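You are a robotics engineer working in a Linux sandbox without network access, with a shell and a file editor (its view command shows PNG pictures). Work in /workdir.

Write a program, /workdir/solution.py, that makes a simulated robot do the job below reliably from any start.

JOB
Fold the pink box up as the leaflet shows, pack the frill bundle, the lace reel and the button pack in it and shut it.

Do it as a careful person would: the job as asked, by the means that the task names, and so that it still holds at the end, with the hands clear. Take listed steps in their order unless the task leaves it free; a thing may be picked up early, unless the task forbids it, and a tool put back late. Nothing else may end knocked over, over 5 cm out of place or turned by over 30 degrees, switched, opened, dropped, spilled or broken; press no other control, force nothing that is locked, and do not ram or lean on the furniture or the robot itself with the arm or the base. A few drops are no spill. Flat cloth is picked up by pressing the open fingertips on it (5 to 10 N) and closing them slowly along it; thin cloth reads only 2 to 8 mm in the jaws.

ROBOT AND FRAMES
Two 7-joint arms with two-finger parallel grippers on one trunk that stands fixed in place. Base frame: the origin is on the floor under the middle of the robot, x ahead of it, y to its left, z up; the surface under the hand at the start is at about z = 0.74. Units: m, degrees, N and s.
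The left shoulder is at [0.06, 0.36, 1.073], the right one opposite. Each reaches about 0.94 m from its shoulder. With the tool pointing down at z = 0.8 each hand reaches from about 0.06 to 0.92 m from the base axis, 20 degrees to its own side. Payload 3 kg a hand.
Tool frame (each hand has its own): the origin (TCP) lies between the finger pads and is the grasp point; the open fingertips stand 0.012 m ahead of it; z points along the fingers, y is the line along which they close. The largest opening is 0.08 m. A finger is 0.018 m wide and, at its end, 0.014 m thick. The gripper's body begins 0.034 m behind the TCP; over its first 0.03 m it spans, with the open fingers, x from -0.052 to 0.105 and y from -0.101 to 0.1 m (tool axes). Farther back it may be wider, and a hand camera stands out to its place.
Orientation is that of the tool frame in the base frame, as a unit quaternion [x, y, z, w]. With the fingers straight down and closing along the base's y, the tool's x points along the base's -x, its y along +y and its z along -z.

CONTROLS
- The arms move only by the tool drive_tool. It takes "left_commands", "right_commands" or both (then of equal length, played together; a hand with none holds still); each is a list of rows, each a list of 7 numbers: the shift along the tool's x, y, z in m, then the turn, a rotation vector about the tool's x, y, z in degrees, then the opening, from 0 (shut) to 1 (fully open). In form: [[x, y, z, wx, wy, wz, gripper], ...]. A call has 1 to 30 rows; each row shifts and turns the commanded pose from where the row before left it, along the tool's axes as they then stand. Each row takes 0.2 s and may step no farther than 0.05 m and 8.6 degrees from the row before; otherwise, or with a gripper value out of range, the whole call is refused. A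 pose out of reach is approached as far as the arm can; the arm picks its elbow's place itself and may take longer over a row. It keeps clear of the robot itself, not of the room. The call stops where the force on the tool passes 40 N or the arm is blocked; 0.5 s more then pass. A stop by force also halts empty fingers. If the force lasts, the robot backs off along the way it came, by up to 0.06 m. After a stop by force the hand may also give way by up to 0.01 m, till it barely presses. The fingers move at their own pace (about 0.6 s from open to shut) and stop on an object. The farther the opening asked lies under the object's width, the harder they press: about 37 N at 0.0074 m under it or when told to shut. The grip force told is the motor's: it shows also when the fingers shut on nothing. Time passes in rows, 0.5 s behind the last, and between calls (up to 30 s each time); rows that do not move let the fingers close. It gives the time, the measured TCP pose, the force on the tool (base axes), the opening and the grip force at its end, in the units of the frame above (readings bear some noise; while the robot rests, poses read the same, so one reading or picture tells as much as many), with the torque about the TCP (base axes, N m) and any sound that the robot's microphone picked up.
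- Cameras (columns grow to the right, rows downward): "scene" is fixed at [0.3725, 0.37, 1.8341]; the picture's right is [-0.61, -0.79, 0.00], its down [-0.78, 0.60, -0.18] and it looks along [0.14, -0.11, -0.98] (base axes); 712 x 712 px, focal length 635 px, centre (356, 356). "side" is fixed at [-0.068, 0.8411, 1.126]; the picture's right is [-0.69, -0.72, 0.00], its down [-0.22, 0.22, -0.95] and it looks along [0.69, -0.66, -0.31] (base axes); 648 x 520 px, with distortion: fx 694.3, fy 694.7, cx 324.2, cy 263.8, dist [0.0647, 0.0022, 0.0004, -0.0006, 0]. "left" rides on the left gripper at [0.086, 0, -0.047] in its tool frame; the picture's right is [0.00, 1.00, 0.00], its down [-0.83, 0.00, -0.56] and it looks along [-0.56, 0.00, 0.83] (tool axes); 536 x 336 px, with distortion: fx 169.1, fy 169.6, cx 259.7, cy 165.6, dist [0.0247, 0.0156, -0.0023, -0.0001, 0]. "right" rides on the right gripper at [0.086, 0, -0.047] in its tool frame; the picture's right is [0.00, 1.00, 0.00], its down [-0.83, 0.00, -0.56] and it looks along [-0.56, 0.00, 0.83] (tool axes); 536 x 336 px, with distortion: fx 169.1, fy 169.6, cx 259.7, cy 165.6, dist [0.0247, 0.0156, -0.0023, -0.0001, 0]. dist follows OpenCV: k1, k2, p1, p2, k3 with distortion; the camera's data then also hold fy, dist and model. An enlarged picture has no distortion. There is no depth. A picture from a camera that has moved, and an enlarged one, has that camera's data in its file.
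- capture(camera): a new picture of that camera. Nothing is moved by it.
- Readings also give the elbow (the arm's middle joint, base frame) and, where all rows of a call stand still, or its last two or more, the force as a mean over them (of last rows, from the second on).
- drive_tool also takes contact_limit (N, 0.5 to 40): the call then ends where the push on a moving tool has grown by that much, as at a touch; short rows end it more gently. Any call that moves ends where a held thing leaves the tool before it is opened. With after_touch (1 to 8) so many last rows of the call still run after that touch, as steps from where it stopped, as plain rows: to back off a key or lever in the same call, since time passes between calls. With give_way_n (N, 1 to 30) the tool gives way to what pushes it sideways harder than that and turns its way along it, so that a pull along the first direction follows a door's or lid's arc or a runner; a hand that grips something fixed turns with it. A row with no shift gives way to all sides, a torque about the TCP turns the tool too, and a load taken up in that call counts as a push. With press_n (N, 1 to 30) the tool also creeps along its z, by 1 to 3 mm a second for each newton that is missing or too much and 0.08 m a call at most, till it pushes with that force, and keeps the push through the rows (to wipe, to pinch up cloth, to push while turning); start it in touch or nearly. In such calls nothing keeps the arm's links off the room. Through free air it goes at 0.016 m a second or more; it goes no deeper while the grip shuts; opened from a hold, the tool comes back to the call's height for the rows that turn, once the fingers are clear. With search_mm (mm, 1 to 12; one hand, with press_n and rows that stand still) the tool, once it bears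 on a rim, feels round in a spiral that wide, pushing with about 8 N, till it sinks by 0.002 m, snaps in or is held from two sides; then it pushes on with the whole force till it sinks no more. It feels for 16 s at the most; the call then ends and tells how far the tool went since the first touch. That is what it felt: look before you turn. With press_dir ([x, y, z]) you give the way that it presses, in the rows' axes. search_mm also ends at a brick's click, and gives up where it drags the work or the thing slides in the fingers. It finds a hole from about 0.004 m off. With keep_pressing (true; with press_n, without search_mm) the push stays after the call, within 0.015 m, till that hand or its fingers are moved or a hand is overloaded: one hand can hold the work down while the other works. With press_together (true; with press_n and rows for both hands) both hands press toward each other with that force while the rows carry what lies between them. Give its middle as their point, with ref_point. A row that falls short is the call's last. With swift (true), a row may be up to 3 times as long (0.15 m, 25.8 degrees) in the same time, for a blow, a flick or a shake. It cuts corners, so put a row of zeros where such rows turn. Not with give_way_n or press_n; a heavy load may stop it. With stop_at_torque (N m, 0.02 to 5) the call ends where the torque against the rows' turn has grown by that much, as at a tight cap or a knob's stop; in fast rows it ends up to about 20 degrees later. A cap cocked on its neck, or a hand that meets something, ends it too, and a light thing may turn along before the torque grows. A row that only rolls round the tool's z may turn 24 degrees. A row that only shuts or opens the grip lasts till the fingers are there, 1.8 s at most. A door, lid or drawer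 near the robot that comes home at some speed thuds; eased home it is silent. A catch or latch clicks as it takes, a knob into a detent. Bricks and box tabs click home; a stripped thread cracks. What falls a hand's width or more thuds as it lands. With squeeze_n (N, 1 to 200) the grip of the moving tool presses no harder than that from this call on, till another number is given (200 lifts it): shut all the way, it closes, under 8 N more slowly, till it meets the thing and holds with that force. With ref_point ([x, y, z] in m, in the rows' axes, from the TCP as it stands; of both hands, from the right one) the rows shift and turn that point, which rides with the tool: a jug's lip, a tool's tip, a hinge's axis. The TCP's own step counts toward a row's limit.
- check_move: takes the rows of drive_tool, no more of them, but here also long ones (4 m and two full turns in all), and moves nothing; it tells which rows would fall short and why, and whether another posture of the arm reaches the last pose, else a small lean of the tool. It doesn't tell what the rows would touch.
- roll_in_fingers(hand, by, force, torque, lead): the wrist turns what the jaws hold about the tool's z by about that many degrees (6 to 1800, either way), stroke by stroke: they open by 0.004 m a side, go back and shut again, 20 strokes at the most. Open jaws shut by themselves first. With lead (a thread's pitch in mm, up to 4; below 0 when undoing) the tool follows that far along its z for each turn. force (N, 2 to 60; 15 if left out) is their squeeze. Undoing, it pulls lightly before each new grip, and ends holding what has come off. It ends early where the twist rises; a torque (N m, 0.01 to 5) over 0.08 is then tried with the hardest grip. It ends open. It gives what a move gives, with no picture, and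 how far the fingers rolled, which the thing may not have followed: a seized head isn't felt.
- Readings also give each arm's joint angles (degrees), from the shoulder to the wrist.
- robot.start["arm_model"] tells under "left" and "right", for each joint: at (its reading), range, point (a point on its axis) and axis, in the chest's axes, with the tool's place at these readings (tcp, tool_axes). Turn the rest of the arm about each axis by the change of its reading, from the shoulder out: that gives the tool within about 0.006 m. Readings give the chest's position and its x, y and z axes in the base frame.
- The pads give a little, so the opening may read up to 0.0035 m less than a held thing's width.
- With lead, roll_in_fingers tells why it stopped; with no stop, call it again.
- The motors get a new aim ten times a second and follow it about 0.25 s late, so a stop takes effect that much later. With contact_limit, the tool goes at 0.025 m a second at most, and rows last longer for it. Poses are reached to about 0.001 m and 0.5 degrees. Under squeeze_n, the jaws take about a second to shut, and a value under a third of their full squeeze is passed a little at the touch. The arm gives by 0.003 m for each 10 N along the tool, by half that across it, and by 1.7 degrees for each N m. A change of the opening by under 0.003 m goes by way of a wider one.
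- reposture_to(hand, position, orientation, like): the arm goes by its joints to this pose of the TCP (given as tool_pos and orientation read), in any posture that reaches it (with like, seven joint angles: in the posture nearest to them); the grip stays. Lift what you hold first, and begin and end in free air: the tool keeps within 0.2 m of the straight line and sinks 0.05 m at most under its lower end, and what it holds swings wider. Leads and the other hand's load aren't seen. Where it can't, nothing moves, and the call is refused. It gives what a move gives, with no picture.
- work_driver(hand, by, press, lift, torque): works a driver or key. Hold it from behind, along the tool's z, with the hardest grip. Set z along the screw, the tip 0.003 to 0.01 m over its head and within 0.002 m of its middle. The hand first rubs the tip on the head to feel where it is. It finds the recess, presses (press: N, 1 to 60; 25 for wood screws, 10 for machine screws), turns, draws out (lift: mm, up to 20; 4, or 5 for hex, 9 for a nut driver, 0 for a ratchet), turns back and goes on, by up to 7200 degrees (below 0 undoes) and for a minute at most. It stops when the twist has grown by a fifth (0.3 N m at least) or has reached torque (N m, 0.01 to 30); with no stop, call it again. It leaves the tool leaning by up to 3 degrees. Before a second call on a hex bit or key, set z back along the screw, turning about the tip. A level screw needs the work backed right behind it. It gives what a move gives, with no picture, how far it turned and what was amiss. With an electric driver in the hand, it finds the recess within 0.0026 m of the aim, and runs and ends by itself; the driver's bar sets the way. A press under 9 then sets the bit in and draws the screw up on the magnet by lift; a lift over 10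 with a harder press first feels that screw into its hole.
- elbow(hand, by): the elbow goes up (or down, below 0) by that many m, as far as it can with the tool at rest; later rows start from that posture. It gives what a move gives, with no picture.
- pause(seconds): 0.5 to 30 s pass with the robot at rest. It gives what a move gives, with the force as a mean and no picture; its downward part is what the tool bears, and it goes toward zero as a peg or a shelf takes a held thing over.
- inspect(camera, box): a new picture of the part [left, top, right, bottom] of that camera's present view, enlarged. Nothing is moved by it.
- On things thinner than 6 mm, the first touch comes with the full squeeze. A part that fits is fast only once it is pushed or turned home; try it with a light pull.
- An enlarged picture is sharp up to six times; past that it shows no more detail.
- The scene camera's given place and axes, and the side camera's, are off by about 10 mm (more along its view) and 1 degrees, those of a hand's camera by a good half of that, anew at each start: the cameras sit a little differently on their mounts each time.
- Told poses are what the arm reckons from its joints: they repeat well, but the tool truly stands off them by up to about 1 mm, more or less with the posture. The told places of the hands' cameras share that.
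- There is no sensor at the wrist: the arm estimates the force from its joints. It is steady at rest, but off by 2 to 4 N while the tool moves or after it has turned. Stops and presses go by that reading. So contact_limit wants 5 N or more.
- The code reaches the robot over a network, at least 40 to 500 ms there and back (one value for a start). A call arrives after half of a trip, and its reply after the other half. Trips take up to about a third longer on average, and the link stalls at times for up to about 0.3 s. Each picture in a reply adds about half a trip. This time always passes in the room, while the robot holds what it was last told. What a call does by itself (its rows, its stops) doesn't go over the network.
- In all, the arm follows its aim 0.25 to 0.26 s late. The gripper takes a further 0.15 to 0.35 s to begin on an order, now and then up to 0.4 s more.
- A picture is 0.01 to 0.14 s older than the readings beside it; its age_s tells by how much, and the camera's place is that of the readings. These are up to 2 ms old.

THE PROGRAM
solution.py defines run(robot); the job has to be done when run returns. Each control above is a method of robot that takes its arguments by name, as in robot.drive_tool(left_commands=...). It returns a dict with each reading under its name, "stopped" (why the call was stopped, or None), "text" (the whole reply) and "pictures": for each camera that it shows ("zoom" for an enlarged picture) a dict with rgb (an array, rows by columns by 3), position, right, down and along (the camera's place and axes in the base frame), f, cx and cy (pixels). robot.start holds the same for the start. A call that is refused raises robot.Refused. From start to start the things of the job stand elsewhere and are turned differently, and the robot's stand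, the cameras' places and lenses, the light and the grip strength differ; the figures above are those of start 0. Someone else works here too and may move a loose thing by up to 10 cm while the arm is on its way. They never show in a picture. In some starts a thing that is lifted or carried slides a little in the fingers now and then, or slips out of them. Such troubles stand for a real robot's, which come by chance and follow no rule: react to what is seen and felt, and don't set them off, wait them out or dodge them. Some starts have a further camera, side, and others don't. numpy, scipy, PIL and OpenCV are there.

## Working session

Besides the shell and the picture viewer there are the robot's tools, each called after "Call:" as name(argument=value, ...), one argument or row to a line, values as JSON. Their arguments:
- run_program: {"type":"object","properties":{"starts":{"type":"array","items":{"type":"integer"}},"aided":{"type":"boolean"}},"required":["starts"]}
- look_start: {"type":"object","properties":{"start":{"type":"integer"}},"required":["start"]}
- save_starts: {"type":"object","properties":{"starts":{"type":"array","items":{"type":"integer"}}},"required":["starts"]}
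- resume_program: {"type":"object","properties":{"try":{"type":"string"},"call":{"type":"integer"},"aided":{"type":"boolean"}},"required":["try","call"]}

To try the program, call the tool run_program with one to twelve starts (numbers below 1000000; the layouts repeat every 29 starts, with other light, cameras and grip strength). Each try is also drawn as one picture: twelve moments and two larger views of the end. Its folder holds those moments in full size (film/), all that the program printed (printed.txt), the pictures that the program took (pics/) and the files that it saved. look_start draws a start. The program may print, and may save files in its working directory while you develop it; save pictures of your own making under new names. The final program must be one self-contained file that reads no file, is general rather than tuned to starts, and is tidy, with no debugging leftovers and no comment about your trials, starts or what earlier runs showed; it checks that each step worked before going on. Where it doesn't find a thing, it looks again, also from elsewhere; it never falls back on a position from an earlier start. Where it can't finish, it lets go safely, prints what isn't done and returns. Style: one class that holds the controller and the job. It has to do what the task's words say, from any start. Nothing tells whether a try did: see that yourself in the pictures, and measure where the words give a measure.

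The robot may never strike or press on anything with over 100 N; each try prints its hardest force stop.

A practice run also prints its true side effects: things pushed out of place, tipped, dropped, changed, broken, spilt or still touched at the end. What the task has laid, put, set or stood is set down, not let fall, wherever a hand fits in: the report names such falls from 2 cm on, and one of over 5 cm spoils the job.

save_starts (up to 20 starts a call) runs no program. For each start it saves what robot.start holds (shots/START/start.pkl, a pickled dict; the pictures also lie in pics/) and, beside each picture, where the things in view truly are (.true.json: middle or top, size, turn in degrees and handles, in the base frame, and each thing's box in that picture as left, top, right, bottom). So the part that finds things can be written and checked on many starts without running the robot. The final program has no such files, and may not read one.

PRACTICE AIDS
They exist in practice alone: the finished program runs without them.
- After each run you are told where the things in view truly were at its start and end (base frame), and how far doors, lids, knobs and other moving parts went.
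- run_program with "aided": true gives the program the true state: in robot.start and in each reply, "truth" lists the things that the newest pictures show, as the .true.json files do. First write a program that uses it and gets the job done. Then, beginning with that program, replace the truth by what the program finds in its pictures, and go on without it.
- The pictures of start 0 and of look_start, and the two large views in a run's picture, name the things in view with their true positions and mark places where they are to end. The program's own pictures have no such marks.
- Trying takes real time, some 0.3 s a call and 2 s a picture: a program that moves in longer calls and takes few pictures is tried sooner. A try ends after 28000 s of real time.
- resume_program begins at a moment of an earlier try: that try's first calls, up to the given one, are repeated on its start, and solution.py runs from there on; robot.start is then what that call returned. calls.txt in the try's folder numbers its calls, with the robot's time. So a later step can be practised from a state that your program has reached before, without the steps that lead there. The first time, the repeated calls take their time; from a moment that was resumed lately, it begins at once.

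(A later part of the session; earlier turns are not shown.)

View /workdir/w/v.png

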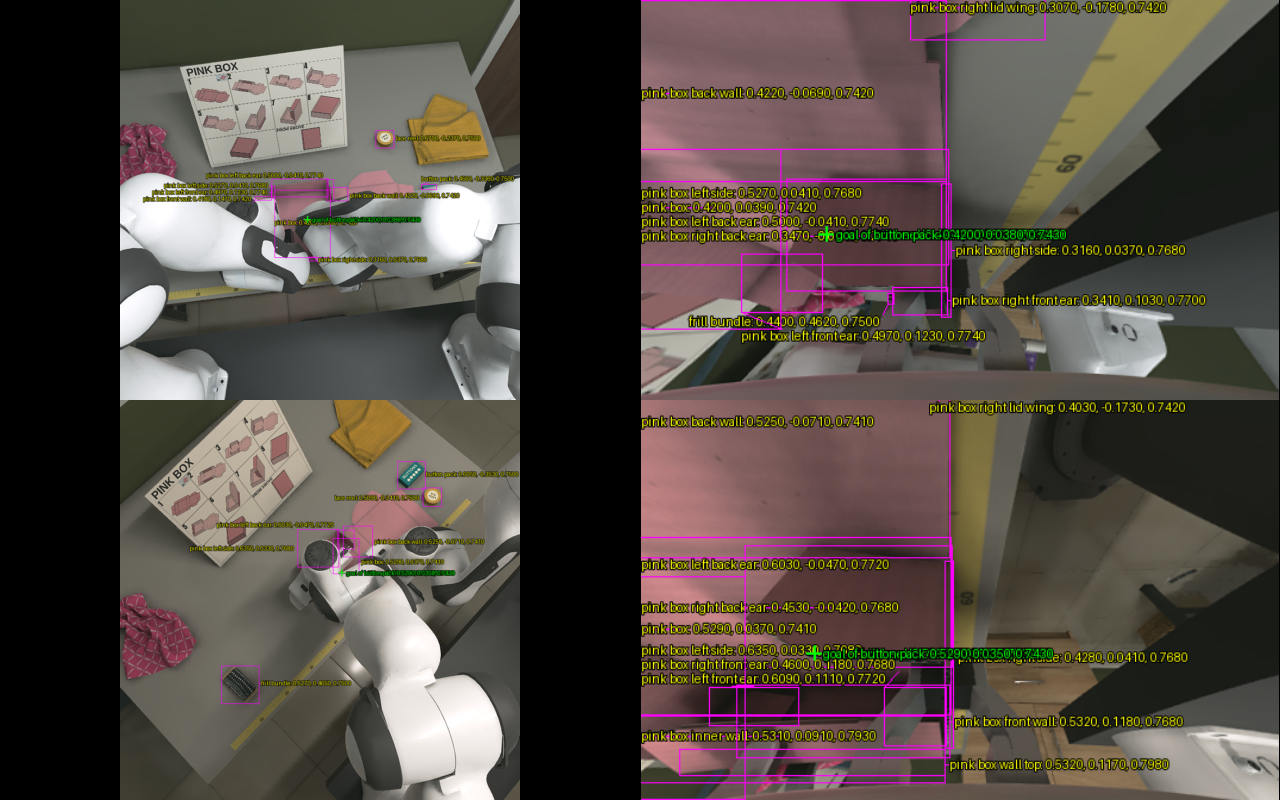

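```bash
cd /workdir; ls f w; cat f/a_head.py f/a2_model.py f/b_motion.py
```

```text
f:
a2_model.py
a_head.py
b_motion.py
c_vision.py
d_survey.py
data.py
dev.py
e_items.py
f_fold.py
m1.py
m2.py
mk.sh
off.py
p1.py
t1.py
t10.py
t2.py
t3.py
t4.py
t5.py
t6.py
t7.py
t8.py
t9.py

w:
blank.png
close.py
close2.py
close3.py
e1.py
e10.py
e11.py
e12.py
e13.py
e14.py
e15.py
e16.py
e17.py
e2.py
e3.py
e4.py
e5.py
e6.py
e7.py
e8.py
e9.py
flap.py
front.py
geo.py
leaf.png
lib.py
lib2.py
lid.py
m0.png
m1.png
m2.png
mk.sh
mont.py
rect.npy
rect.png
rect.py
top.py
v.png
v.py
"""Folds the pink mailer box, packs frill bundle, lace reel and button pack in it and shuts it.

Lengths are in mm and angles in degrees. Poses of the fingertips are given in the box frame: its
origin lies on the table under the middle of the box's base, X points toward the robot, Y toward
the lid and Z up. The arm at the front wall's end is FRONT, the one at the lid's end is LID.
"""
import cv2
import numpy as np
from scipy import ndimage
from scipy.spatial.transform import Rotation

EX, EY, EZ = np.eye(3)
TABLE = 740.0
ARMS = FRONT, LID = -1, 1
SIDES = FAR, NEAR = -1, 1
HANDS = ('left', 'right')
TIP = 12.0
FINGER = 14.0
HALF_PAD = 9.0
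HALF_CARD = 1.33


def sin(angle):
    return np.sin(np.radians(angle))


def cos(angle):
    return np.cos(np.radians(angle))


def vec(*values):
    return np.array(values, float)


def turn(rotation_vector):
    return Rotation.from_rotvec(rotation_vector, degrees=True).as_matrix()


def turn_between(first, second):
    return Rotation.from_matrix(first.T @ second).as_rotvec(degrees=True)


def wrap(angle, period=360.0):
    return (angle + period / 2) % period - period / 2


def tool_pose(tip, along, camera, gap=None):
    """TCP, tool axes and opening for fingertips at tip that point along, the hand camera on the given side."""
    z = along / np.linalg.norm(along)
    x = camera - z * (camera @ z)
    x = x / np.linalg.norm(x)
    return tip - TIP * z, np.column_stack([x, np.cross(z, x), z]), gap


def heading(angle):
    return vec(cos(angle), sin(angle))


def underside(angle):
    """The outer normal of a panel that has been raised by angle, as (out, up)."""
    return vec(sin(angle), -cos(angle))


def leading_corner(angle, lean, length, lap):
    """Where, as (out, up) from the crease, the corner of a leaning finger is that pushes a panel from outside."""
    edge = length * heading(angle) + HALF_CARD * underside(angle)
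    return edge - lap * (vec(sin(lean), cos(lean)) if angle + lean < 90 else heading(angle))


def mirrored(half):
    return half + [(-x, y) for x, y in reversed(half)]


def oblong(length, width):
    return mirrored([(length / 2, -width / 2), (length / 2, width / 2)])


def blank_panels():
    """Each panel of the flat blank: its parent, a point on its crease, the way out from there, its outline."""
    panels = {
        'base': (None, (0, 0), (0, 0), mirrored([(101.5, -81.5), (101.5, 81.5)])),
        'front wall': ('base', (0, -81.5), (0, -1), mirrored([(103, -134.5), (103, -81.5)])),
        'wall top': ('front wall', (0, -134.5), (0, -1), mirrored([(99, -141.3), (99, -134.5)])),
        'inner wall': ('wall top', (0, -141.3), (0, -1), mirrored(
            [(38, -194), (39, -197), (72.5, -197), (73.5, -194), (95.7, -194), (99, -141.3)])),
        'back wall': ('base', (0, 81.5), (0, 1), mirrored([(101.2, 81.5), (101.2, 134.7)])),
        'lid': ('back wall', (0, 134.7), (0, 1), mirrored([(98, 134.7), (98, 287.7)])),
        'flap': ('lid', (0, 287.7), (0, 1), mirrored([(92.6, 287.7), (80.6, 332)])),
    }
    wing = [(97.2, 141), (106.7, 142.7), (113.7, 147.5), (125, 158.7), (133.7, 172.5), (142.5, 189.7), (142.5, 262.5), (97.2, 281)]
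    wall = [(101.5, -79.6), (154.7, -79.6), (154.7, 77), (101.5, 77)]
    ear = [(105, 78.3), (105, 138.5), (142.9, 138.5), (152.9, 118.5), (152.9, 78.3)]
    for side in (FAR, NEAR):
        panels['side', side] = 'base', (side * 101.5, 0), (side, 0), vec(*wall) * (side, 1)
        panels['wing', side] = 'lid', (side * 97.2, 0), (side, 0), vec(*wing) * (side, 1)
        for end in (FRONT, LID):
            panels['ear', side, end] = ('side', side), (0, end * 78.3), (0, end), vec(*ear) * (side, end) - (0, 1.3)
    return panels


def spaced(outline, spacing):
    """Points along a closed outline, its corners among them."""
    corners = vec(*outline)
    return np.vstack([np.linspace(start, end, int(np.linalg.norm(end - start) / spacing) + 1, endpoint=False)
                      for start, end in zip(corners, np.roll(corners, -1, axis=0))])


PANELS = blank_panels()
PANEL_RIMS = [spaced(panel[3], 6) for panel in PANELS.values()]
CREASES = list(PANELS)[1:]
CREASE_AXES = np.cross([(*PANELS[name][2], 0) for name in CREASES], EZ)
MOUNT_SPREAD = vec(6, 6, 6, 0.6, 0.6, 0.6)
FLAT_SPREAD = vec(30, 30, 10, *[0.01] * len(CREASES))
BOX = 'pink box'
ITEM_HEIGHT = 20.0
ITEMS = {'frill bundle': (100, 52), 'lace reel': (52, 52), 'button pack': (80, 40)}
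RING = [(26 * cos(angle), 26 * sin(angle)) for angle in range(0, 360, 15)]
ITEM_RIMS = {
    'frill bundle': {10: oblong(84, 52), 20: oblong(76, 44)},
    'lace reel': {0: RING, 20: RING},
    'button pack': {0: oblong(80, 40), 20: oblong(80, 40)},
}
GRASP_HEIGHT = 9.0
SHOULDER = (60, 360)
BLANK_AREA = mirrored([(125, -235), (170, -150), (170, 150), (155, 290), (110, 370)])
WORK_AREA = mirrored([(150, -300), (210, -230), (250, -40), (250, 200), (190, 315)])
CELL = 5
MAP = np.stack(np.meshgrid(np.arange(200, 900, CELL), np.arange(-750, 750, CELL), [TABLE], indexing='ij'), axis=-1)[:, :, 0]

class BoxPacker:
    def __init__(self, robot):
        self.robot = robot
        self.reading = robot.start
        self.hand = {FRONT: 'left', LID: 'right'}
        self.aim = {hand: self.measured(hand) for hand in HANDS}
        self.opening = {hand: self.reading[hand + '_finger_gap'] * 1000 for hand in HANDS}
        self.clicks = 0
        self.white = {}
        self.box = np.zeros(3 + len(CREASES))
        self.items = {}
        self.mounts = {camera: np.zeros(6) for camera in ('scene', *HANDS)}
        self.set_frame((470, 0, 180))

    # ---------------------------------------------------------------- frames and poses

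    def set_frame(self, place):
        """Puts the box frame at (x, y, yaw); it is mirrored if the lid lies to the robot's left."""
        self.place = vec(*place)
        self.origin = vec(place[0], place[1], TABLE)
        self.axes = turn(EZ * place[2]) @ self.handedness()

    def handedness(self):
        return np.diag([1 if self.hand[LID] == 'right' else -1, 1, 1])

    def pose(self, tip, along=-EZ, camera=EX, gap=None):
        return tool_pose(self.origin + self.axes @ vec(*tip), self.axes @ along, self.axes @ camera, gap)

    def shifted(self, arm, by=(0, 0, 0), gap=None):
        position, axes = self.aim[self.hand[arm]]
        return position + self.axes @ vec(*by), axes, gap

    def lifted(self, arm, height):
        """The path straight up to a height, empty if the fingertips are higher already."""
        rise = height - self.tip(arm)[2]
        return [self.shifted(arm, (0, 0, rise))] if rise > 5 else []

    def pitched(self, pose, angle, pivot):
        """A pose turned about the line along X through pivot."""
        spin = self.axes @ turn(EX * angle) @ self.axes.T
        centre = self.origin + self.axes @ vec(*pivot)
        return centre + spin @ (pose[0] - centre), spin @ pose[1], pose[2]

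    def measured(self, hand):
        return (vec(*self.reading[hand + '_tool_pos']) * 1000,
                Rotation.from_quat(self.reading[hand + '_orientation']).as_matrix())

    def tip(self, arm):
        position, axes = self.measured(self.hand[arm])
        return self.axes.T @ (position + TIP * axes[:, 2] - self.origin)

    def gap(self, arm):
        return self.reading[self.hand[arm] + '_finger_gap'] * 1000

    def force(self, arm):
        return self.axes.T @ vec(*self.reading[self.hand[arm] + '_contact_force'])

    # ---------------------------------------------------------------- motion

    def interpolate(self, hand, path, step, swing):
        (position, axes), gap, poses = self.aim[hand], self.opening[hand], []
        for target, target_axes, new_gap in path:
            gap = gap if new_gap is None else new_gap
            spin = turn_between(axes, target_axes)
            count = int(np.ceil(max(np.linalg.norm(target - position) / step, np.linalg.norm(spin) / swing, 0.5) - 1e-6))
            poses += [(position + (target - position) * part, axes @ turn(spin * part), gap)
                      for part in np.arange(1, count + 1) / count]
            position, axes = target, target_axes
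        return poses

    def move_both(self, front, lid, step=45, swing=8, still=0, **options):
        """Plays the two arms' paths together; raises RuntimeError if they are not gone to their ends."""
        paths = {self.hand[arm]: self.interpolate(self.hand[arm], path, step, swing)
                 for arm, path in ((FRONT, front), (LID, lid)) if path}
        length = max(map(len, paths.values())) + still
        for first in range(0, length, 30):
            commands = {}
            for hand, poses in paths.items():
                rows = commands[hand + '_commands'] = []
                for index in range(first, min(first + 30, length)):
                    (position, axes), (target, target_axes, gap) = self.aim[hand], poses[min(index, len(poses) - 1)]
                    rows.append([*map(float, axes.T @ (target - position) / 1000),
                                 *map(float, turn_between(axes, target_axes)), float(np.clip(gap / 80, 0, 1))])
                    self.aim[hand], self.opening[hand] = (target, target_axes), gap
            self.reading = self.robot.drive_tool(**commands, **options)
            self.clicks += self.reading['text'].count('click')
            stopped, short = self.reading['stopped'], 'short' in self.reading['text']
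            for hand in HANDS:
                if stopped or hand in paths and (short or self.strayed(hand)):
                    self.aim[hand] = self.measured(hand)
            if stopped and 'contact_limit' in options:
                return
            if stopped or short:
                raise RuntimeError(stopped or 'a pose is out of reach')

    def move(self, arm, *path, **options):
        self.move_both(*((path, ()) if arm == FRONT else ((), path)), **options)

    def strayed(self, hand):
        """True if a hand that nothing pushes is not where it was sent."""
        (position, axes), (target, target_axes) = self.measured(hand), self.aim[hand]
        free = np.linalg.norm(self.reading[hand + '_contact_force']) < 5
        return free and (np.linalg.norm(position - target) > 4 or np.linalg.norm(turn_between(axes, target_axes)) > 2)

    def wait(self, seconds):
        self.reading = self.robot.pause(seconds=seconds)
        self.clicks += self.reading['text'].count('click')

    def move_pair(self, path, **options):
        """Moves both arms; path(arm) gives the poses of each."""
        self.move_both(path(FRONT), path(LID), **options)

    def carry(self, arms, goal, lift=0):
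        """Takes the box, held by the given arms, and its frame to the goal (x, y, yaw)."""
        start, origin, axes = self.place, self.origin, self.axes
        paths = {arm: [] for arm in ARMS}
        for part, height in [(part, lift) for part in np.linspace(0, 1, 9)] + [(1, 0)]:
            self.set_frame(start + part * (goal - start))
            spin = self.axes @ axes.T
            for arm in arms:
                position, tool = self.aim[self.hand[arm]]
                paths[arm].append((self.origin + spin @ (position - origin) + height * EZ, spin @ tool, None))
        self.box[:3] = goal
        self.move_pair(paths.get, step=14, swing=2)

    def grip(self, arm, thinnest, thickest, **options):
        self.move(arm, self.shifted(arm, gap=0), **options)
        if not thinnest <= self.gap(arm) <= thickest:
            raise RuntimeError(f'the fingers shut at {self.gap(arm):.0f} mm')

    def let_go(self, arm):
        self.move(arm, self.shifted(arm, gap=30))
        self.move(arm, self.shifted(arm, (0, 0, 75)))

    def feel_table(self, pose_at):
        """Sets both hands' tips on the table, pose_at(arm, height), and returns heights that just clear it."""
        self.move_pair(lambda arm: [pose_at(arm, 6)], step=8)
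        self.move_pair(lambda arm: [pose_at(arm, -1.2)], step=3)
        felt = {arm: self.tip(arm)[2] for arm in ARMS}
        if max(felt.values()) > 2.2:
            raise RuntimeError('a finger came down on something')
        heights = {arm: (felt[arm] if felt[arm] > -0.7 else 0.4) + 0.6 for arm in ARMS}
        self.move_pair(lambda arm: [pose_at(arm, heights[arm])], still=1)
        return {arm: heights[arm] + np.clip(heights[arm] - self.tip(arm)[2], 0, 0.6) for arm in ARMS}

    def withdraw(self):
        """Frees both hands from whatever they touch and lifts them."""
        for arm in ARMS:
            hand = self.hand[arm]
            self.aim[hand] = position, axes = self.measured(hand)
            if self.tip(arm)[2] < 140:
                back = position - 25 * axes[:, 2]
                for pose in ((position, axes, min(80, self.gap(arm) + 16)), (back, axes, None),
                             (vec(*back[:2], TABLE + 170), axes, None)):
                    try:
                        self.move(arm, pose, step=15)
                    except RuntimeError as trouble:
                        print(f'While drawing the {hand} hand back: {trouble}')
```

```bash
cd /workdir; cat f/c_vision.py f/d_survey.py
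```

```text
    # ---------------------------------------------------------------- pictures

    def take(self, camera):
        picture = self.robot.capture(camera=camera)['pictures'][camera]
        view = {'camera': camera, 'position': vec(*picture['position']) * 1000,
                'axes': vec(picture['right'], picture['down'], picture['along']),
                'focal': vec(picture['f'], picture.get('fy', picture['f'])),
                'centre': vec(picture['cx'], picture['cy']) - 0.5, 'dist': picture.get('dist', [0] * 5)}
        rgb = cv2.GaussianBlur(picture['rgb'].astype(np.float32), (0, 0), 0.7) + 1
        if camera not in self.white:
            self.white[camera] = self.table_colour(view, rgb)
        view['rgb'] = rgb / self.white[camera]
        if camera in HANDS:
            view['rgb'][self.own_fingers(view, rgb.shape[:2])] = np.nan
        return view

    def table_colour(self, view, rgb):
        spots = self.project(view, MAP[::2, ::2]).reshape(-1, 2)
        colours = np.column_stack([self.sample(rgb[..., channel], spots) for channel in range(3)])
        colours = colours[np.isfinite(colours[:, 0])]
        grey = colours[np.ptp(colours, axis=1) < 0.2 * colours.max(axis=1)]
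        return np.median(grey[grey[:, 1] >= np.median(grey[:, 1]) * 0.8], axis=0).astype(np.float32)

    def own_fingers(self, view, size):
        """The part of a hand camera's picture that the gripper itself fills."""
        position, axes = self.measured(view['camera'])
        half = self.reading[view['camera'] + '_finger_gap'] * 500
        parts = [[(x * wide, side * (half + y), z) for x in (-1, 1) for wide, y, z in
                  ((12, -4, 15), (12, 18, 15), (14, 31, -20), (14, 31, -36), (14, -4, -36))] for side in (-1, 1)]
        parts.append([(x, y, -31) for x in (-30, 30) for y in (-75, 75)] + [(0, y, -60) for y in (-75, 75)])
        mask = np.zeros(size, np.uint8)
        for corners in parts:
            pixels = self.project(view, position + vec(*corners) @ axes.T)
            cv2.fillConvexPoly(mask, cv2.convexHull(pixels.astype(np.int32)), 1)
        return ndimage.binary_dilation(mask, iterations=7)

    def project(self, view, points, mount=None):
        """Pixels of base-frame points; mount is the camera's shift and turn from where it is said to be."""
        mount = self.mounts[view['camera']] if mount is None else mount
        local = ((points - view['position']) @ view['axes'].T - mount[:3]) @ turn(mount[3:])
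        x, y = np.moveaxis(np.clip(local[..., :2] / np.maximum(local[..., 2:], 1), -2.5, 2.5), -1, 0)
        k1, k2, p1, p2, k3 = view['dist']
        r2 = x * x + y * y
        scale = 1 + r2 * (k1 + r2 * (k2 + r2 * k3)) + 2 * (p1 * y + p2 * x)
        return np.stack([x * scale + p2 * r2, y * scale + p1 * r2], axis=-1) * view['focal'] + view['centre']

    @staticmethod
    def sample(image, pixels):
        return ndimage.map_coordinates(image, [pixels[..., 1], pixels[..., 0]], order=1, cval=np.nan)

    @staticmethod
    def likeness(view, thing):
        """From 0 to 1, how much each pixel has the thing's colour; NaN where the gripper hides the view."""
        if thing not in view:
            red, green, blue = np.moveaxis(view['rgb'], -1, 0)
            total = red + green + blue
            if thing == BOX:
                pink = (red - 2 * green + blue) / total / 0.14
                value = np.minimum(pink, 5 - 2 * pink)
            elif thing == 'lace reel':
                value = (np.minimum(red, green) - blue) / total / 0.11 - 0.2
            elif thing == 'button pack':
                value = (np.minimum(green, blue) - red) / total / 0.2
            else:
                bright = np.nan_to_num(total, nan=3)
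                ground, dots = ndimage.grey_opening(bright, 5), ndimage.grey_closing(bright, 5)
                around = ndimage.uniform_filter(ndimage.grey_closing(ground, 111), 31)
                tint = np.maximum(red - blue, blue - red - 0.06 * total).clip(0) / total
                value = np.minimum((0.66 - (2 * ground - dots) / around) / 0.25, 1.2) - 14 * tint
            view[thing] = np.clip(value, 0, 1)
        return view[thing]

    # ---------------------------------------------------------------- finding things

    def frames(self, thing, state):
        """Axes and origin of each plate of a thing whose state is x, y, yaw and its creases' angles."""
        axes = turn(EZ * state[2]) @ self.handedness()
        if thing != BOX:
            return axes[None], vec(state[0], state[1], TABLE)[None]
        placed = {'base': (axes, vec(state[0], state[1], TABLE + HALF_CARD))}
        for name, bend in zip(CREASES, turn(CREASE_AXES * state[3:, None])):
            parent, crease = PANELS[name][0], vec(*PANELS[name][1], 0)
            axes, origin = placed[parent]
            placed[name] = axes @ bend, origin + axes @ (crease - bend @ crease)
        return tuple(np.array(part) for part in zip(*placed.values()))

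    def rims(self, thing, state, view):
        """Points along the edges of the thing's coloured faces: in their plates' axes, and the plate of each."""
        if thing != BOX:
            loops = [np.insert(spaced(rim, 4), 2, height, axis=1) for height, rim in ITEM_RIMS[thing].items()]
            plates = [0] * len(loops)
        else:
            axes, origins = self.frames(thing, state)
            facing = np.sign(np.sum((view['position'] - origins) * axes[:, :, 2], axis=1))
            loops = [np.insert(rim, 2, face * depth, axis=1)
                     for rim, face in zip(PANEL_RIMS, facing) for depth in (0, HALF_CARD)]
            plates = np.arange(len(loops)) // 2
        tangents = np.vstack([np.roll(loop, -1, axis=0) - loop for loop in loops])
        return np.vstack(loops) + tangents / 2, tangents, np.repeat(plates, [len(loop) for loop in loops])

    def placed(self, thing, state, points, plates):
        axes, origins = self.frames(thing, state)
        return np.einsum('nij,nj->ni', axes[plates], points) + origins[plates]

    def silhouette(self, thing, state, view):
        """The thing's mask in a view, three times enlarged."""
        points, tangents, plates = self.rims(thing, state, view)
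        pixels = self.project(view, self.placed(thing, state, points - tangents / 2, plates))
        mask = np.zeros(np.multiply(view['rgb'].shape[:2], 3), np.uint8)
        for plate in np.unique(plates):
            hull = cv2.convexHull(np.round((pixels[plates == plate] * 3 + 1) * 8).astype(np.int32))
            cv2.fillConvexPoly(mask, hull, 1, shift=3)
        return mask

    def contour(self, thing, state, view, reach):
        """Points of the thing's outline in a view, their outward normals, and where the picture has that edge."""
        points, tangents, plates = self.rims(thing, state, view)
        pixels = self.project(view, self.placed(thing, state, points, plates))
        ahead = self.project(view, self.placed(thing, state, points + tangents / 2, plates)) - pixels
        length = np.linalg.norm(ahead, axis=1)
        normals = ahead[:, ::-1] * (1, -1) / (length[:, None] + 1e-9)
        across = pixels[:, None] + normals[:, None] * vec(-2.5, -0.8, 0.8, 2.5)[:, None]
        covered = ndimage.map_coordinates(self.silhouette(thing, state, view), (across * 3 + 1).T[::-1], order=0, cval=1).T
        outward = (covered == (1, 1, 0, 0)).all(axis=1) * 1 - (covered == (0, 0, 1, 1)).all(axis=1)
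        normals *= outward[:, None]
        offsets = np.arange(-reach - 1.5, reach + 1.6, 0.5)
        profile = self.sample(self.likeness(view, thing), pixels[:, None] + normals[:, None] * offsets[:, None])
        keep = (outward != 0) & (length > 0.2) & np.isfinite(profile).all(axis=1)
        drop, offsets = (profile[keep, :-6] - profile[keep, 6:]), offsets[3:-3]
        best = np.argmax(drop * (1 - 0.4 * (offsets / reach) ** 2), axis=1)
        weight = np.maximum(drop - 0.6 * drop[np.arange(len(drop)), best, None], 0)
        weight *= np.abs(offsets - offsets[best, None]) < 2.1
        shift = np.where(drop[np.arange(len(drop)), best] > 0.3, weight @ offsets / (weight.sum(axis=1) + 1e-9), np.nan)
        return points[keep], plates[keep], normals[keep], pixels[keep] + normals[keep] * shift[:, None], shift

    def fit(self, thing, state, spread, views, cameras=(), reaches=(9, 6, 4, 3, 3)):
        """Fits a state, known to about spread, to the thing's outline; the named cameras' mounts are fitted too.

        Returns the state and the share of the outline that the pictures bear out.
        """
        size = len(state)
        prior = np.concatenate([state, *(self.mounts[camera] for camera in cameras)])
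        spread = np.concatenate([spread, *(MOUNT_SPREAD * (1 if camera in HANDS else 2) for camera in cameras)])
        values = prior.copy()

        def misfit(values, matches):
            mounts = dict(zip(cameras, values[size:].reshape(-1, 6)))
            axes, origins = self.frames(thing, values[:size])
            parts = []
            for view, (points, plates, normals, seen) in zip(views, matches):
                world = np.einsum('nij,nj->ni', axes[plates], points) + origins[plates]
                parts.append(np.sum((self.project(view, world, mounts.get(view['camera'])) - seen) * normals, axis=1))
            return np.concatenate(parts)

        for reach in reaches:
            contours = [self.contour(thing, values[:size], view, reach) for view in views]
            matches = [[part[np.isfinite(found[-1])] for part in found[:-1]] for found in contours]
            for _ in range(2):
                errors = misfit(values, matches)
                slopes = np.column_stack([misfit(values + step, matches) - errors for step in np.diag(spread / 100)]) * 100
                weights = 1 / (1 + (errors / (reach / 3)) ** 2) ** 2 / (reach / 3) ** 2
                change = np.linalg.solve(slopes.T * weights @ slopes + np.eye(len(values)),
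                                         (prior - values) / spread - slopes.T * weights @ errors)
                values = values + change * spread
            self.mounts.update(zip(cameras, values[size:].reshape(-1, 6)))
        return values[:size], self.borne_out(thing, values[:size], views)

    def borne_out(self, thing, state, views):
        shifts = np.concatenate([self.contour(thing, state, view, 4)[-1] for view in views])
        return np.sum(np.abs(shifts) < 2) / max(len(shifts), 30)

    def search(self, thing, state, views, spots, yaws):
        """The spot and yaw at which the thing's colour is on it and not around it, and how well (up to 1)."""
        home = np.concatenate([(0, 0, 0), state[3:]])
        if thing == BOX:
            points, _, plates = self.rims(thing, state, views[0])
            rim = self.placed(thing, home, points, plates)
            middles = np.array([rim[plates == plate].mean(axis=0) for plate in np.unique(plates)])
            inside = (rim + 0.3 * (middles[plates] - rim))[::23]
            hull = rim[cv2.convexHull(rim[:, :2].astype(np.float32), returnPoints=False)[:, 0]]
            outside = np.insert(spaced(hull[:, :2] + 25 * np.sign(hull[:, :2]), 60), 2, TABLE, axis=1)
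        else:
            rim = spaced(ITEM_RIMS[thing][ITEM_HEIGHT], 25)[::2 if thing == 'lace reel' else 1]
            inside = np.insert(rim * (1 - 8 / np.ptp(rim, axis=0)), 2, TABLE + ITEM_HEIGHT, axis=1)
            outside = np.insert(rim * (1 + 30 / np.ptp(rim, axis=0)), 2, TABLE + ITEM_HEIGHT / 2, axis=1)
            if thing == 'lace reel':
                outside = np.vstack([outside[::3], inside * (0.4, 0.4, 1)])
        best = state, -np.inf
        for yaw in yaws:
            world = np.vstack([inside, outside]) @ turn(EZ * yaw).T + np.insert(spots, 2, 0, axis=1)[:, None]
            total, count = 0, 0.1
            for view in views:
                seen = self.sample(self.likeness(view, thing), self.project(view, world))
                on, around = seen[:, :len(inside)], seen[:, len(inside):]
                known = np.isfinite(on).mean(axis=1) * np.isfinite(around).mean(axis=1)
                known *= self.steepness(view, world[:, 0]) ** 3
                inner, square, outer = (np.nansum(part, axis=1) / (np.isfinite(part).sum(axis=1) + 1e-6)
                                        for part in (on, on ** 2, around))
                patchy = np.sqrt(np.abs(square - inner ** 2))
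                total, count = total + known * (inner - outer - patchy / 2), count + known
            scores = total / count
            if scores.max() > best[1]:
                best = np.concatenate([spots[scores.argmax()], [yaw], state[3:]]), scores.max()
        return best

    @staticmethod
    def steepness(view, points):
        return (view['position'][2] - points[..., 2]) / np.linalg.norm(view['position'] - points, axis=-1)

    @staticmethod
    def spots_around(place, reach, spacing):
        offsets = np.arange(-reach, reach + 1, spacing)
        return np.stack(np.meshgrid(place[0] + offsets, place[1] + offsets), axis=-1).reshape(-1, 2)

    def find_item(self, name, views, spots):
        """The item's x, y and yaw if it shows at one of the spots, else None."""
        yaws = [0] if name == 'lace reel' else range(0, 180, 20)
        state, _ = self.search(name, np.zeros(3), views, spots, yaws)
        yaws = [0] if name == 'lace reel' else state[2] + np.arange(-16, 17, 4)
        state, score = self.search(name, state, views, self.spots_around(state, 12, 2), yaws)
        state, _ = self.fit(name, state, vec(3, 3, 4), views, reaches=(5, 4, 3))
        self.score = score
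        return state if score > 0.3 else None

    def overlap(self, state, views):
        """The pink pixels within the box's silhouette, less the others."""
        return sum(np.nansum((2 * self.likeness(view, BOX) - 1) * self.silhouette(BOX, state, view)[1::3, 1::3])
                   for view in views)

    def find_box(self, views, loose):
        """Fits the box to the views, trying out the loose creases' angles; True if the pictures bear it out."""
        spread = np.concatenate([(10, 10, 4), [10 if name in loose else 3 for name in CREASES]])
        fits = [self.fit(BOX, self.box, spread, views)]
        if fits[0][1] < 0.8:
            state, _ = self.search(BOX, self.box, views, self.spots_around(self.box, 126, 7),
                                   self.box[2] + np.arange(-30, 31, 3))
            fits.append(self.fit(BOX, state, spread, views, reaches=(12, 9, 6, 4, 3)))
        state = max(fits, key=lambda found: found[1])[0]
        for name in loose:
            index = 3 + CREASES.index(name)
            trials = [np.where(np.arange(len(state)) == index, angle, state) for angle in (state[index], *range(0, 111, 10))]
            gains = vec(*(self.overlap(trial, views) for trial in trials))
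            gains[0] += 60
            state = trials[gains.argmax()]
        fits.append(self.fit(BOX, state, spread, views, reaches=(6, 4, 3)))
        state, share = max(fits, key=lambda found: found[1])
        self.share = share
        if share > 0.6:
            self.box = state
            self.set_frame(state[:3])
        return share > 0.6

    def angle(self, crease):
        return self.box[3 + CREASES.index(crease)]

    def expect(self, angles):
        for crease, angle in angles.items():
            self.box[3 + CREASES.index(crease)] = angle

    def look(self, *loose):
        """Lifts the hands and puts the box frame on the box as it now stands; loose creases may have any angle."""
        raised = self.angle('back wall') > 15
        for near, rise in ((0, 0), (-50, 60), (50, 110)):
            places = {FRONT: (near, -190, 200 + rise), LID: (near, 260 + 70 * raised, 200 + 30 * raised + rise)}
            self.move_pair(lambda arm: self.lifted(arm, 130) + [self.pose(places[arm], camera=arm * EY, gap=80)], still=3)
            views = [self.take(hand) for hand in HANDS]
            if self.find_box(views, loose):
                return views
            loose = CREASES
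        raise RuntimeError('the box was not made out')

    # ---------------------------------------------------------------- the table

    def overview(self, x=420, y=450):
        """Views of the table, with the hands high over it on either side."""
        self.move_pair(lambda arm: self.lifted(arm, 230) + [
            tool_pose(vec(x, y * self.side_of(arm), TABLE + 290), -EZ - EX / 4, -EX, 80)], still=3)
        return [self.take(hand) for hand in HANDS]

    def side_of(self, arm):
        return 1 if self.hand[arm] == 'left' else -1

    def locate_blank(self):
        """Finds the flat blank and which end its lid is at. Returns the views taken."""
        spots = MAP[20:-20:5, 60:-60:5, :2].reshape(-1, 2)
        views = self.overview() + [self.take('scene')]
        rough, _ = self.search(BOX, np.zeros_like(self.box), views, spots, range(0, 360, 12))
        middle = rough[:2] + 70 * heading(rough[2] + 90)
        for back, apart, height, outward in ((40, 190, 230, 0), (0, 170, 200, 90)):
            self.move_pair(lambda arm: [self.hover((np.clip(middle[0], 470, 600) - back, middle[1] + apart * self.side_of(arm)),
                                                   180 - outward * self.side_of(arm), height)], still=3)
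            views += [self.take(hand) for hand in HANDS]
        fits = []
        for yaw in (rough[2], rough[2] + 180):
            near = self.spots_around(middle - 70 * heading(yaw + 90), 42, 7)
            state, _ = self.search(BOX, rough, views[3:], near, yaw + np.arange(-12, 13, 3))
            fits.append(self.fit(BOX, state, FLAT_SPREAD, views[3:], reaches=(14, 10, 7, 5)))
        self.box, _ = self.fit(BOX, max(fits, key=lambda found: found[1])[0], FLAT_SPREAD, views[3:], HANDS)
        self.hand = dict(zip(ARMS, HANDS if cos(self.box[2]) < 0 else HANDS[::-1]))
        self.set_frame(self.box[:3])
        return views

    def survey(self):
        """Finds the flat blank, and from several views of it how the cameras truly sit. Returns the high views."""
        for _ in range(4):
            for mount in self.mounts.values():
                mount[:] = 0
            views = self.locate_blank()
            close = views[3:]
            if self.borne_out(BOX, self.box, close) > 0.6:
                for reach, height, outward in ((210, 70, 90), (200, 110, -55)):
                    self.move_pair(lambda arm: [self.hover(self.origin + self.axes @ vec(0, 70 + arm * reach, 0),
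                                                           180 - outward * self.side_of(arm), height)], still=3)
                    close += [self.take(hand) for hand in HANDS]
                self.box, _ = self.fit(BOX, self.box, FLAT_SPREAD, close, HANDS, (9, 6, 4, 3, 3, 3))
                if all(self.borne_out(BOX, self.box, [view]) > 0.5 for view in close):
                    self.fit(BOX, self.box, FLAT_SPREAD / 1e4, views[2:3], ['scene'], (25, 18, 12, 9, 6, 4, 3))
                    self.set_frame(self.box[:3])
                    return views
            print('The views of the blank disagree; looking again.')
        raise RuntimeError('the flat box was not found')

    def footprint(self, outline, place, margin=0):
        """The cells of the table's map that an outline at (x, y, yaw) covers."""
        corners = vec(*outline) @ turn(EZ * place[2])[:2, :2].T + place[:2]
        cells = np.zeros(MAP.shape[:2], np.uint8)
        cv2.fillPoly(cells, [np.round((corners - MAP[0, 0, :2])[:, ::-1] / CELL).astype(np.int32)], 1)
        return self.clearance(cells > 0) <= margin

    @staticmethod
    def clearance(blocked):
        return np.minimum(cv2.distanceTransform((~blocked).astype(np.uint8), cv2.DIST_L2, 5), 1000) * CELL

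    def item_cells(self, name, margin=0):
        return self.footprint(RING if name == 'lace reel' else oblong(*ITEMS[name]), self.items[name], margin)

    def seek(self, name, views=()):
        """Finds an item anywhere on the table: in the views if it shows there, else from one place after another."""
        spots = MAP[::2, ::2][self.table[::2, ::2], :2]
        found = self.find_item(name, views, spots) if views else None
        for place in ((420, 450), (480, 170), (540, 400), (400, 200)):
            if found is None:
                found = self.find_item(name, self.overview(*place), spots)
        if found is None:
            raise RuntimeError(f'the {name} was not found')
        self.items[name] = found

    def from_above(self, view):
        pixels = self.project(view, MAP)
        return np.log([self.sample(view['rgb'][..., channel], pixels) for channel in range(3)])

    def map_table(self, views):
        """Finds the table by the tape along its edge, the items on it, and the cells where nothing else lies."""
        tape, bare = np.zeros((2, *MAP.shape[:2]), bool)
        for view in views:
            red, green, blue = colour = self.from_above(view)
            sharp = self.steepness(view, MAP) > 0.59
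            even = np.hypot(*np.gradient(green)) < 0.035
            tape |= sharp & (green - blue > 0.35) & (np.abs(red - green) < 0.2) & (green > -0.4)
            bare |= ndimage.binary_opening(sharp & even & (np.ptp(colour, axis=0) < 0.16) & (green > -0.6), np.ones((5, 5)))
        row = tape.sum(axis=1).argmax()
        if tape[row].sum() * CELL < 400:
            raise RuntimeError("the table's edge was not made out")
        ends = np.percentile(MAP[row, tape[row], 1], (1, 99))
        self.edge = MAP[row, 0, 0] - 20
        self.table = (MAP[..., 0] > self.edge + 20) & (MAP[..., 1] > ends[0] - 110) & (MAP[..., 1] < ends[1] + 110)
        for name in ITEMS:
            self.seek(name, [view for view in views if view['camera'] in HANDS])
        bare |= np.any([self.footprint(panel[3], self.box, 15) for panel in PANELS.values()], axis=0)
        bare |= np.any([self.item_cells(name, 12) for name in ITEMS], axis=0) | (MAP[..., 0] < self.edge + 45)
        parts, _ = ndimage.label(bare & self.table)
        self.bare = ndimage.binary_closing(parts == np.bincount(parts[parts > 0]).argmax(), iterations=2)
```

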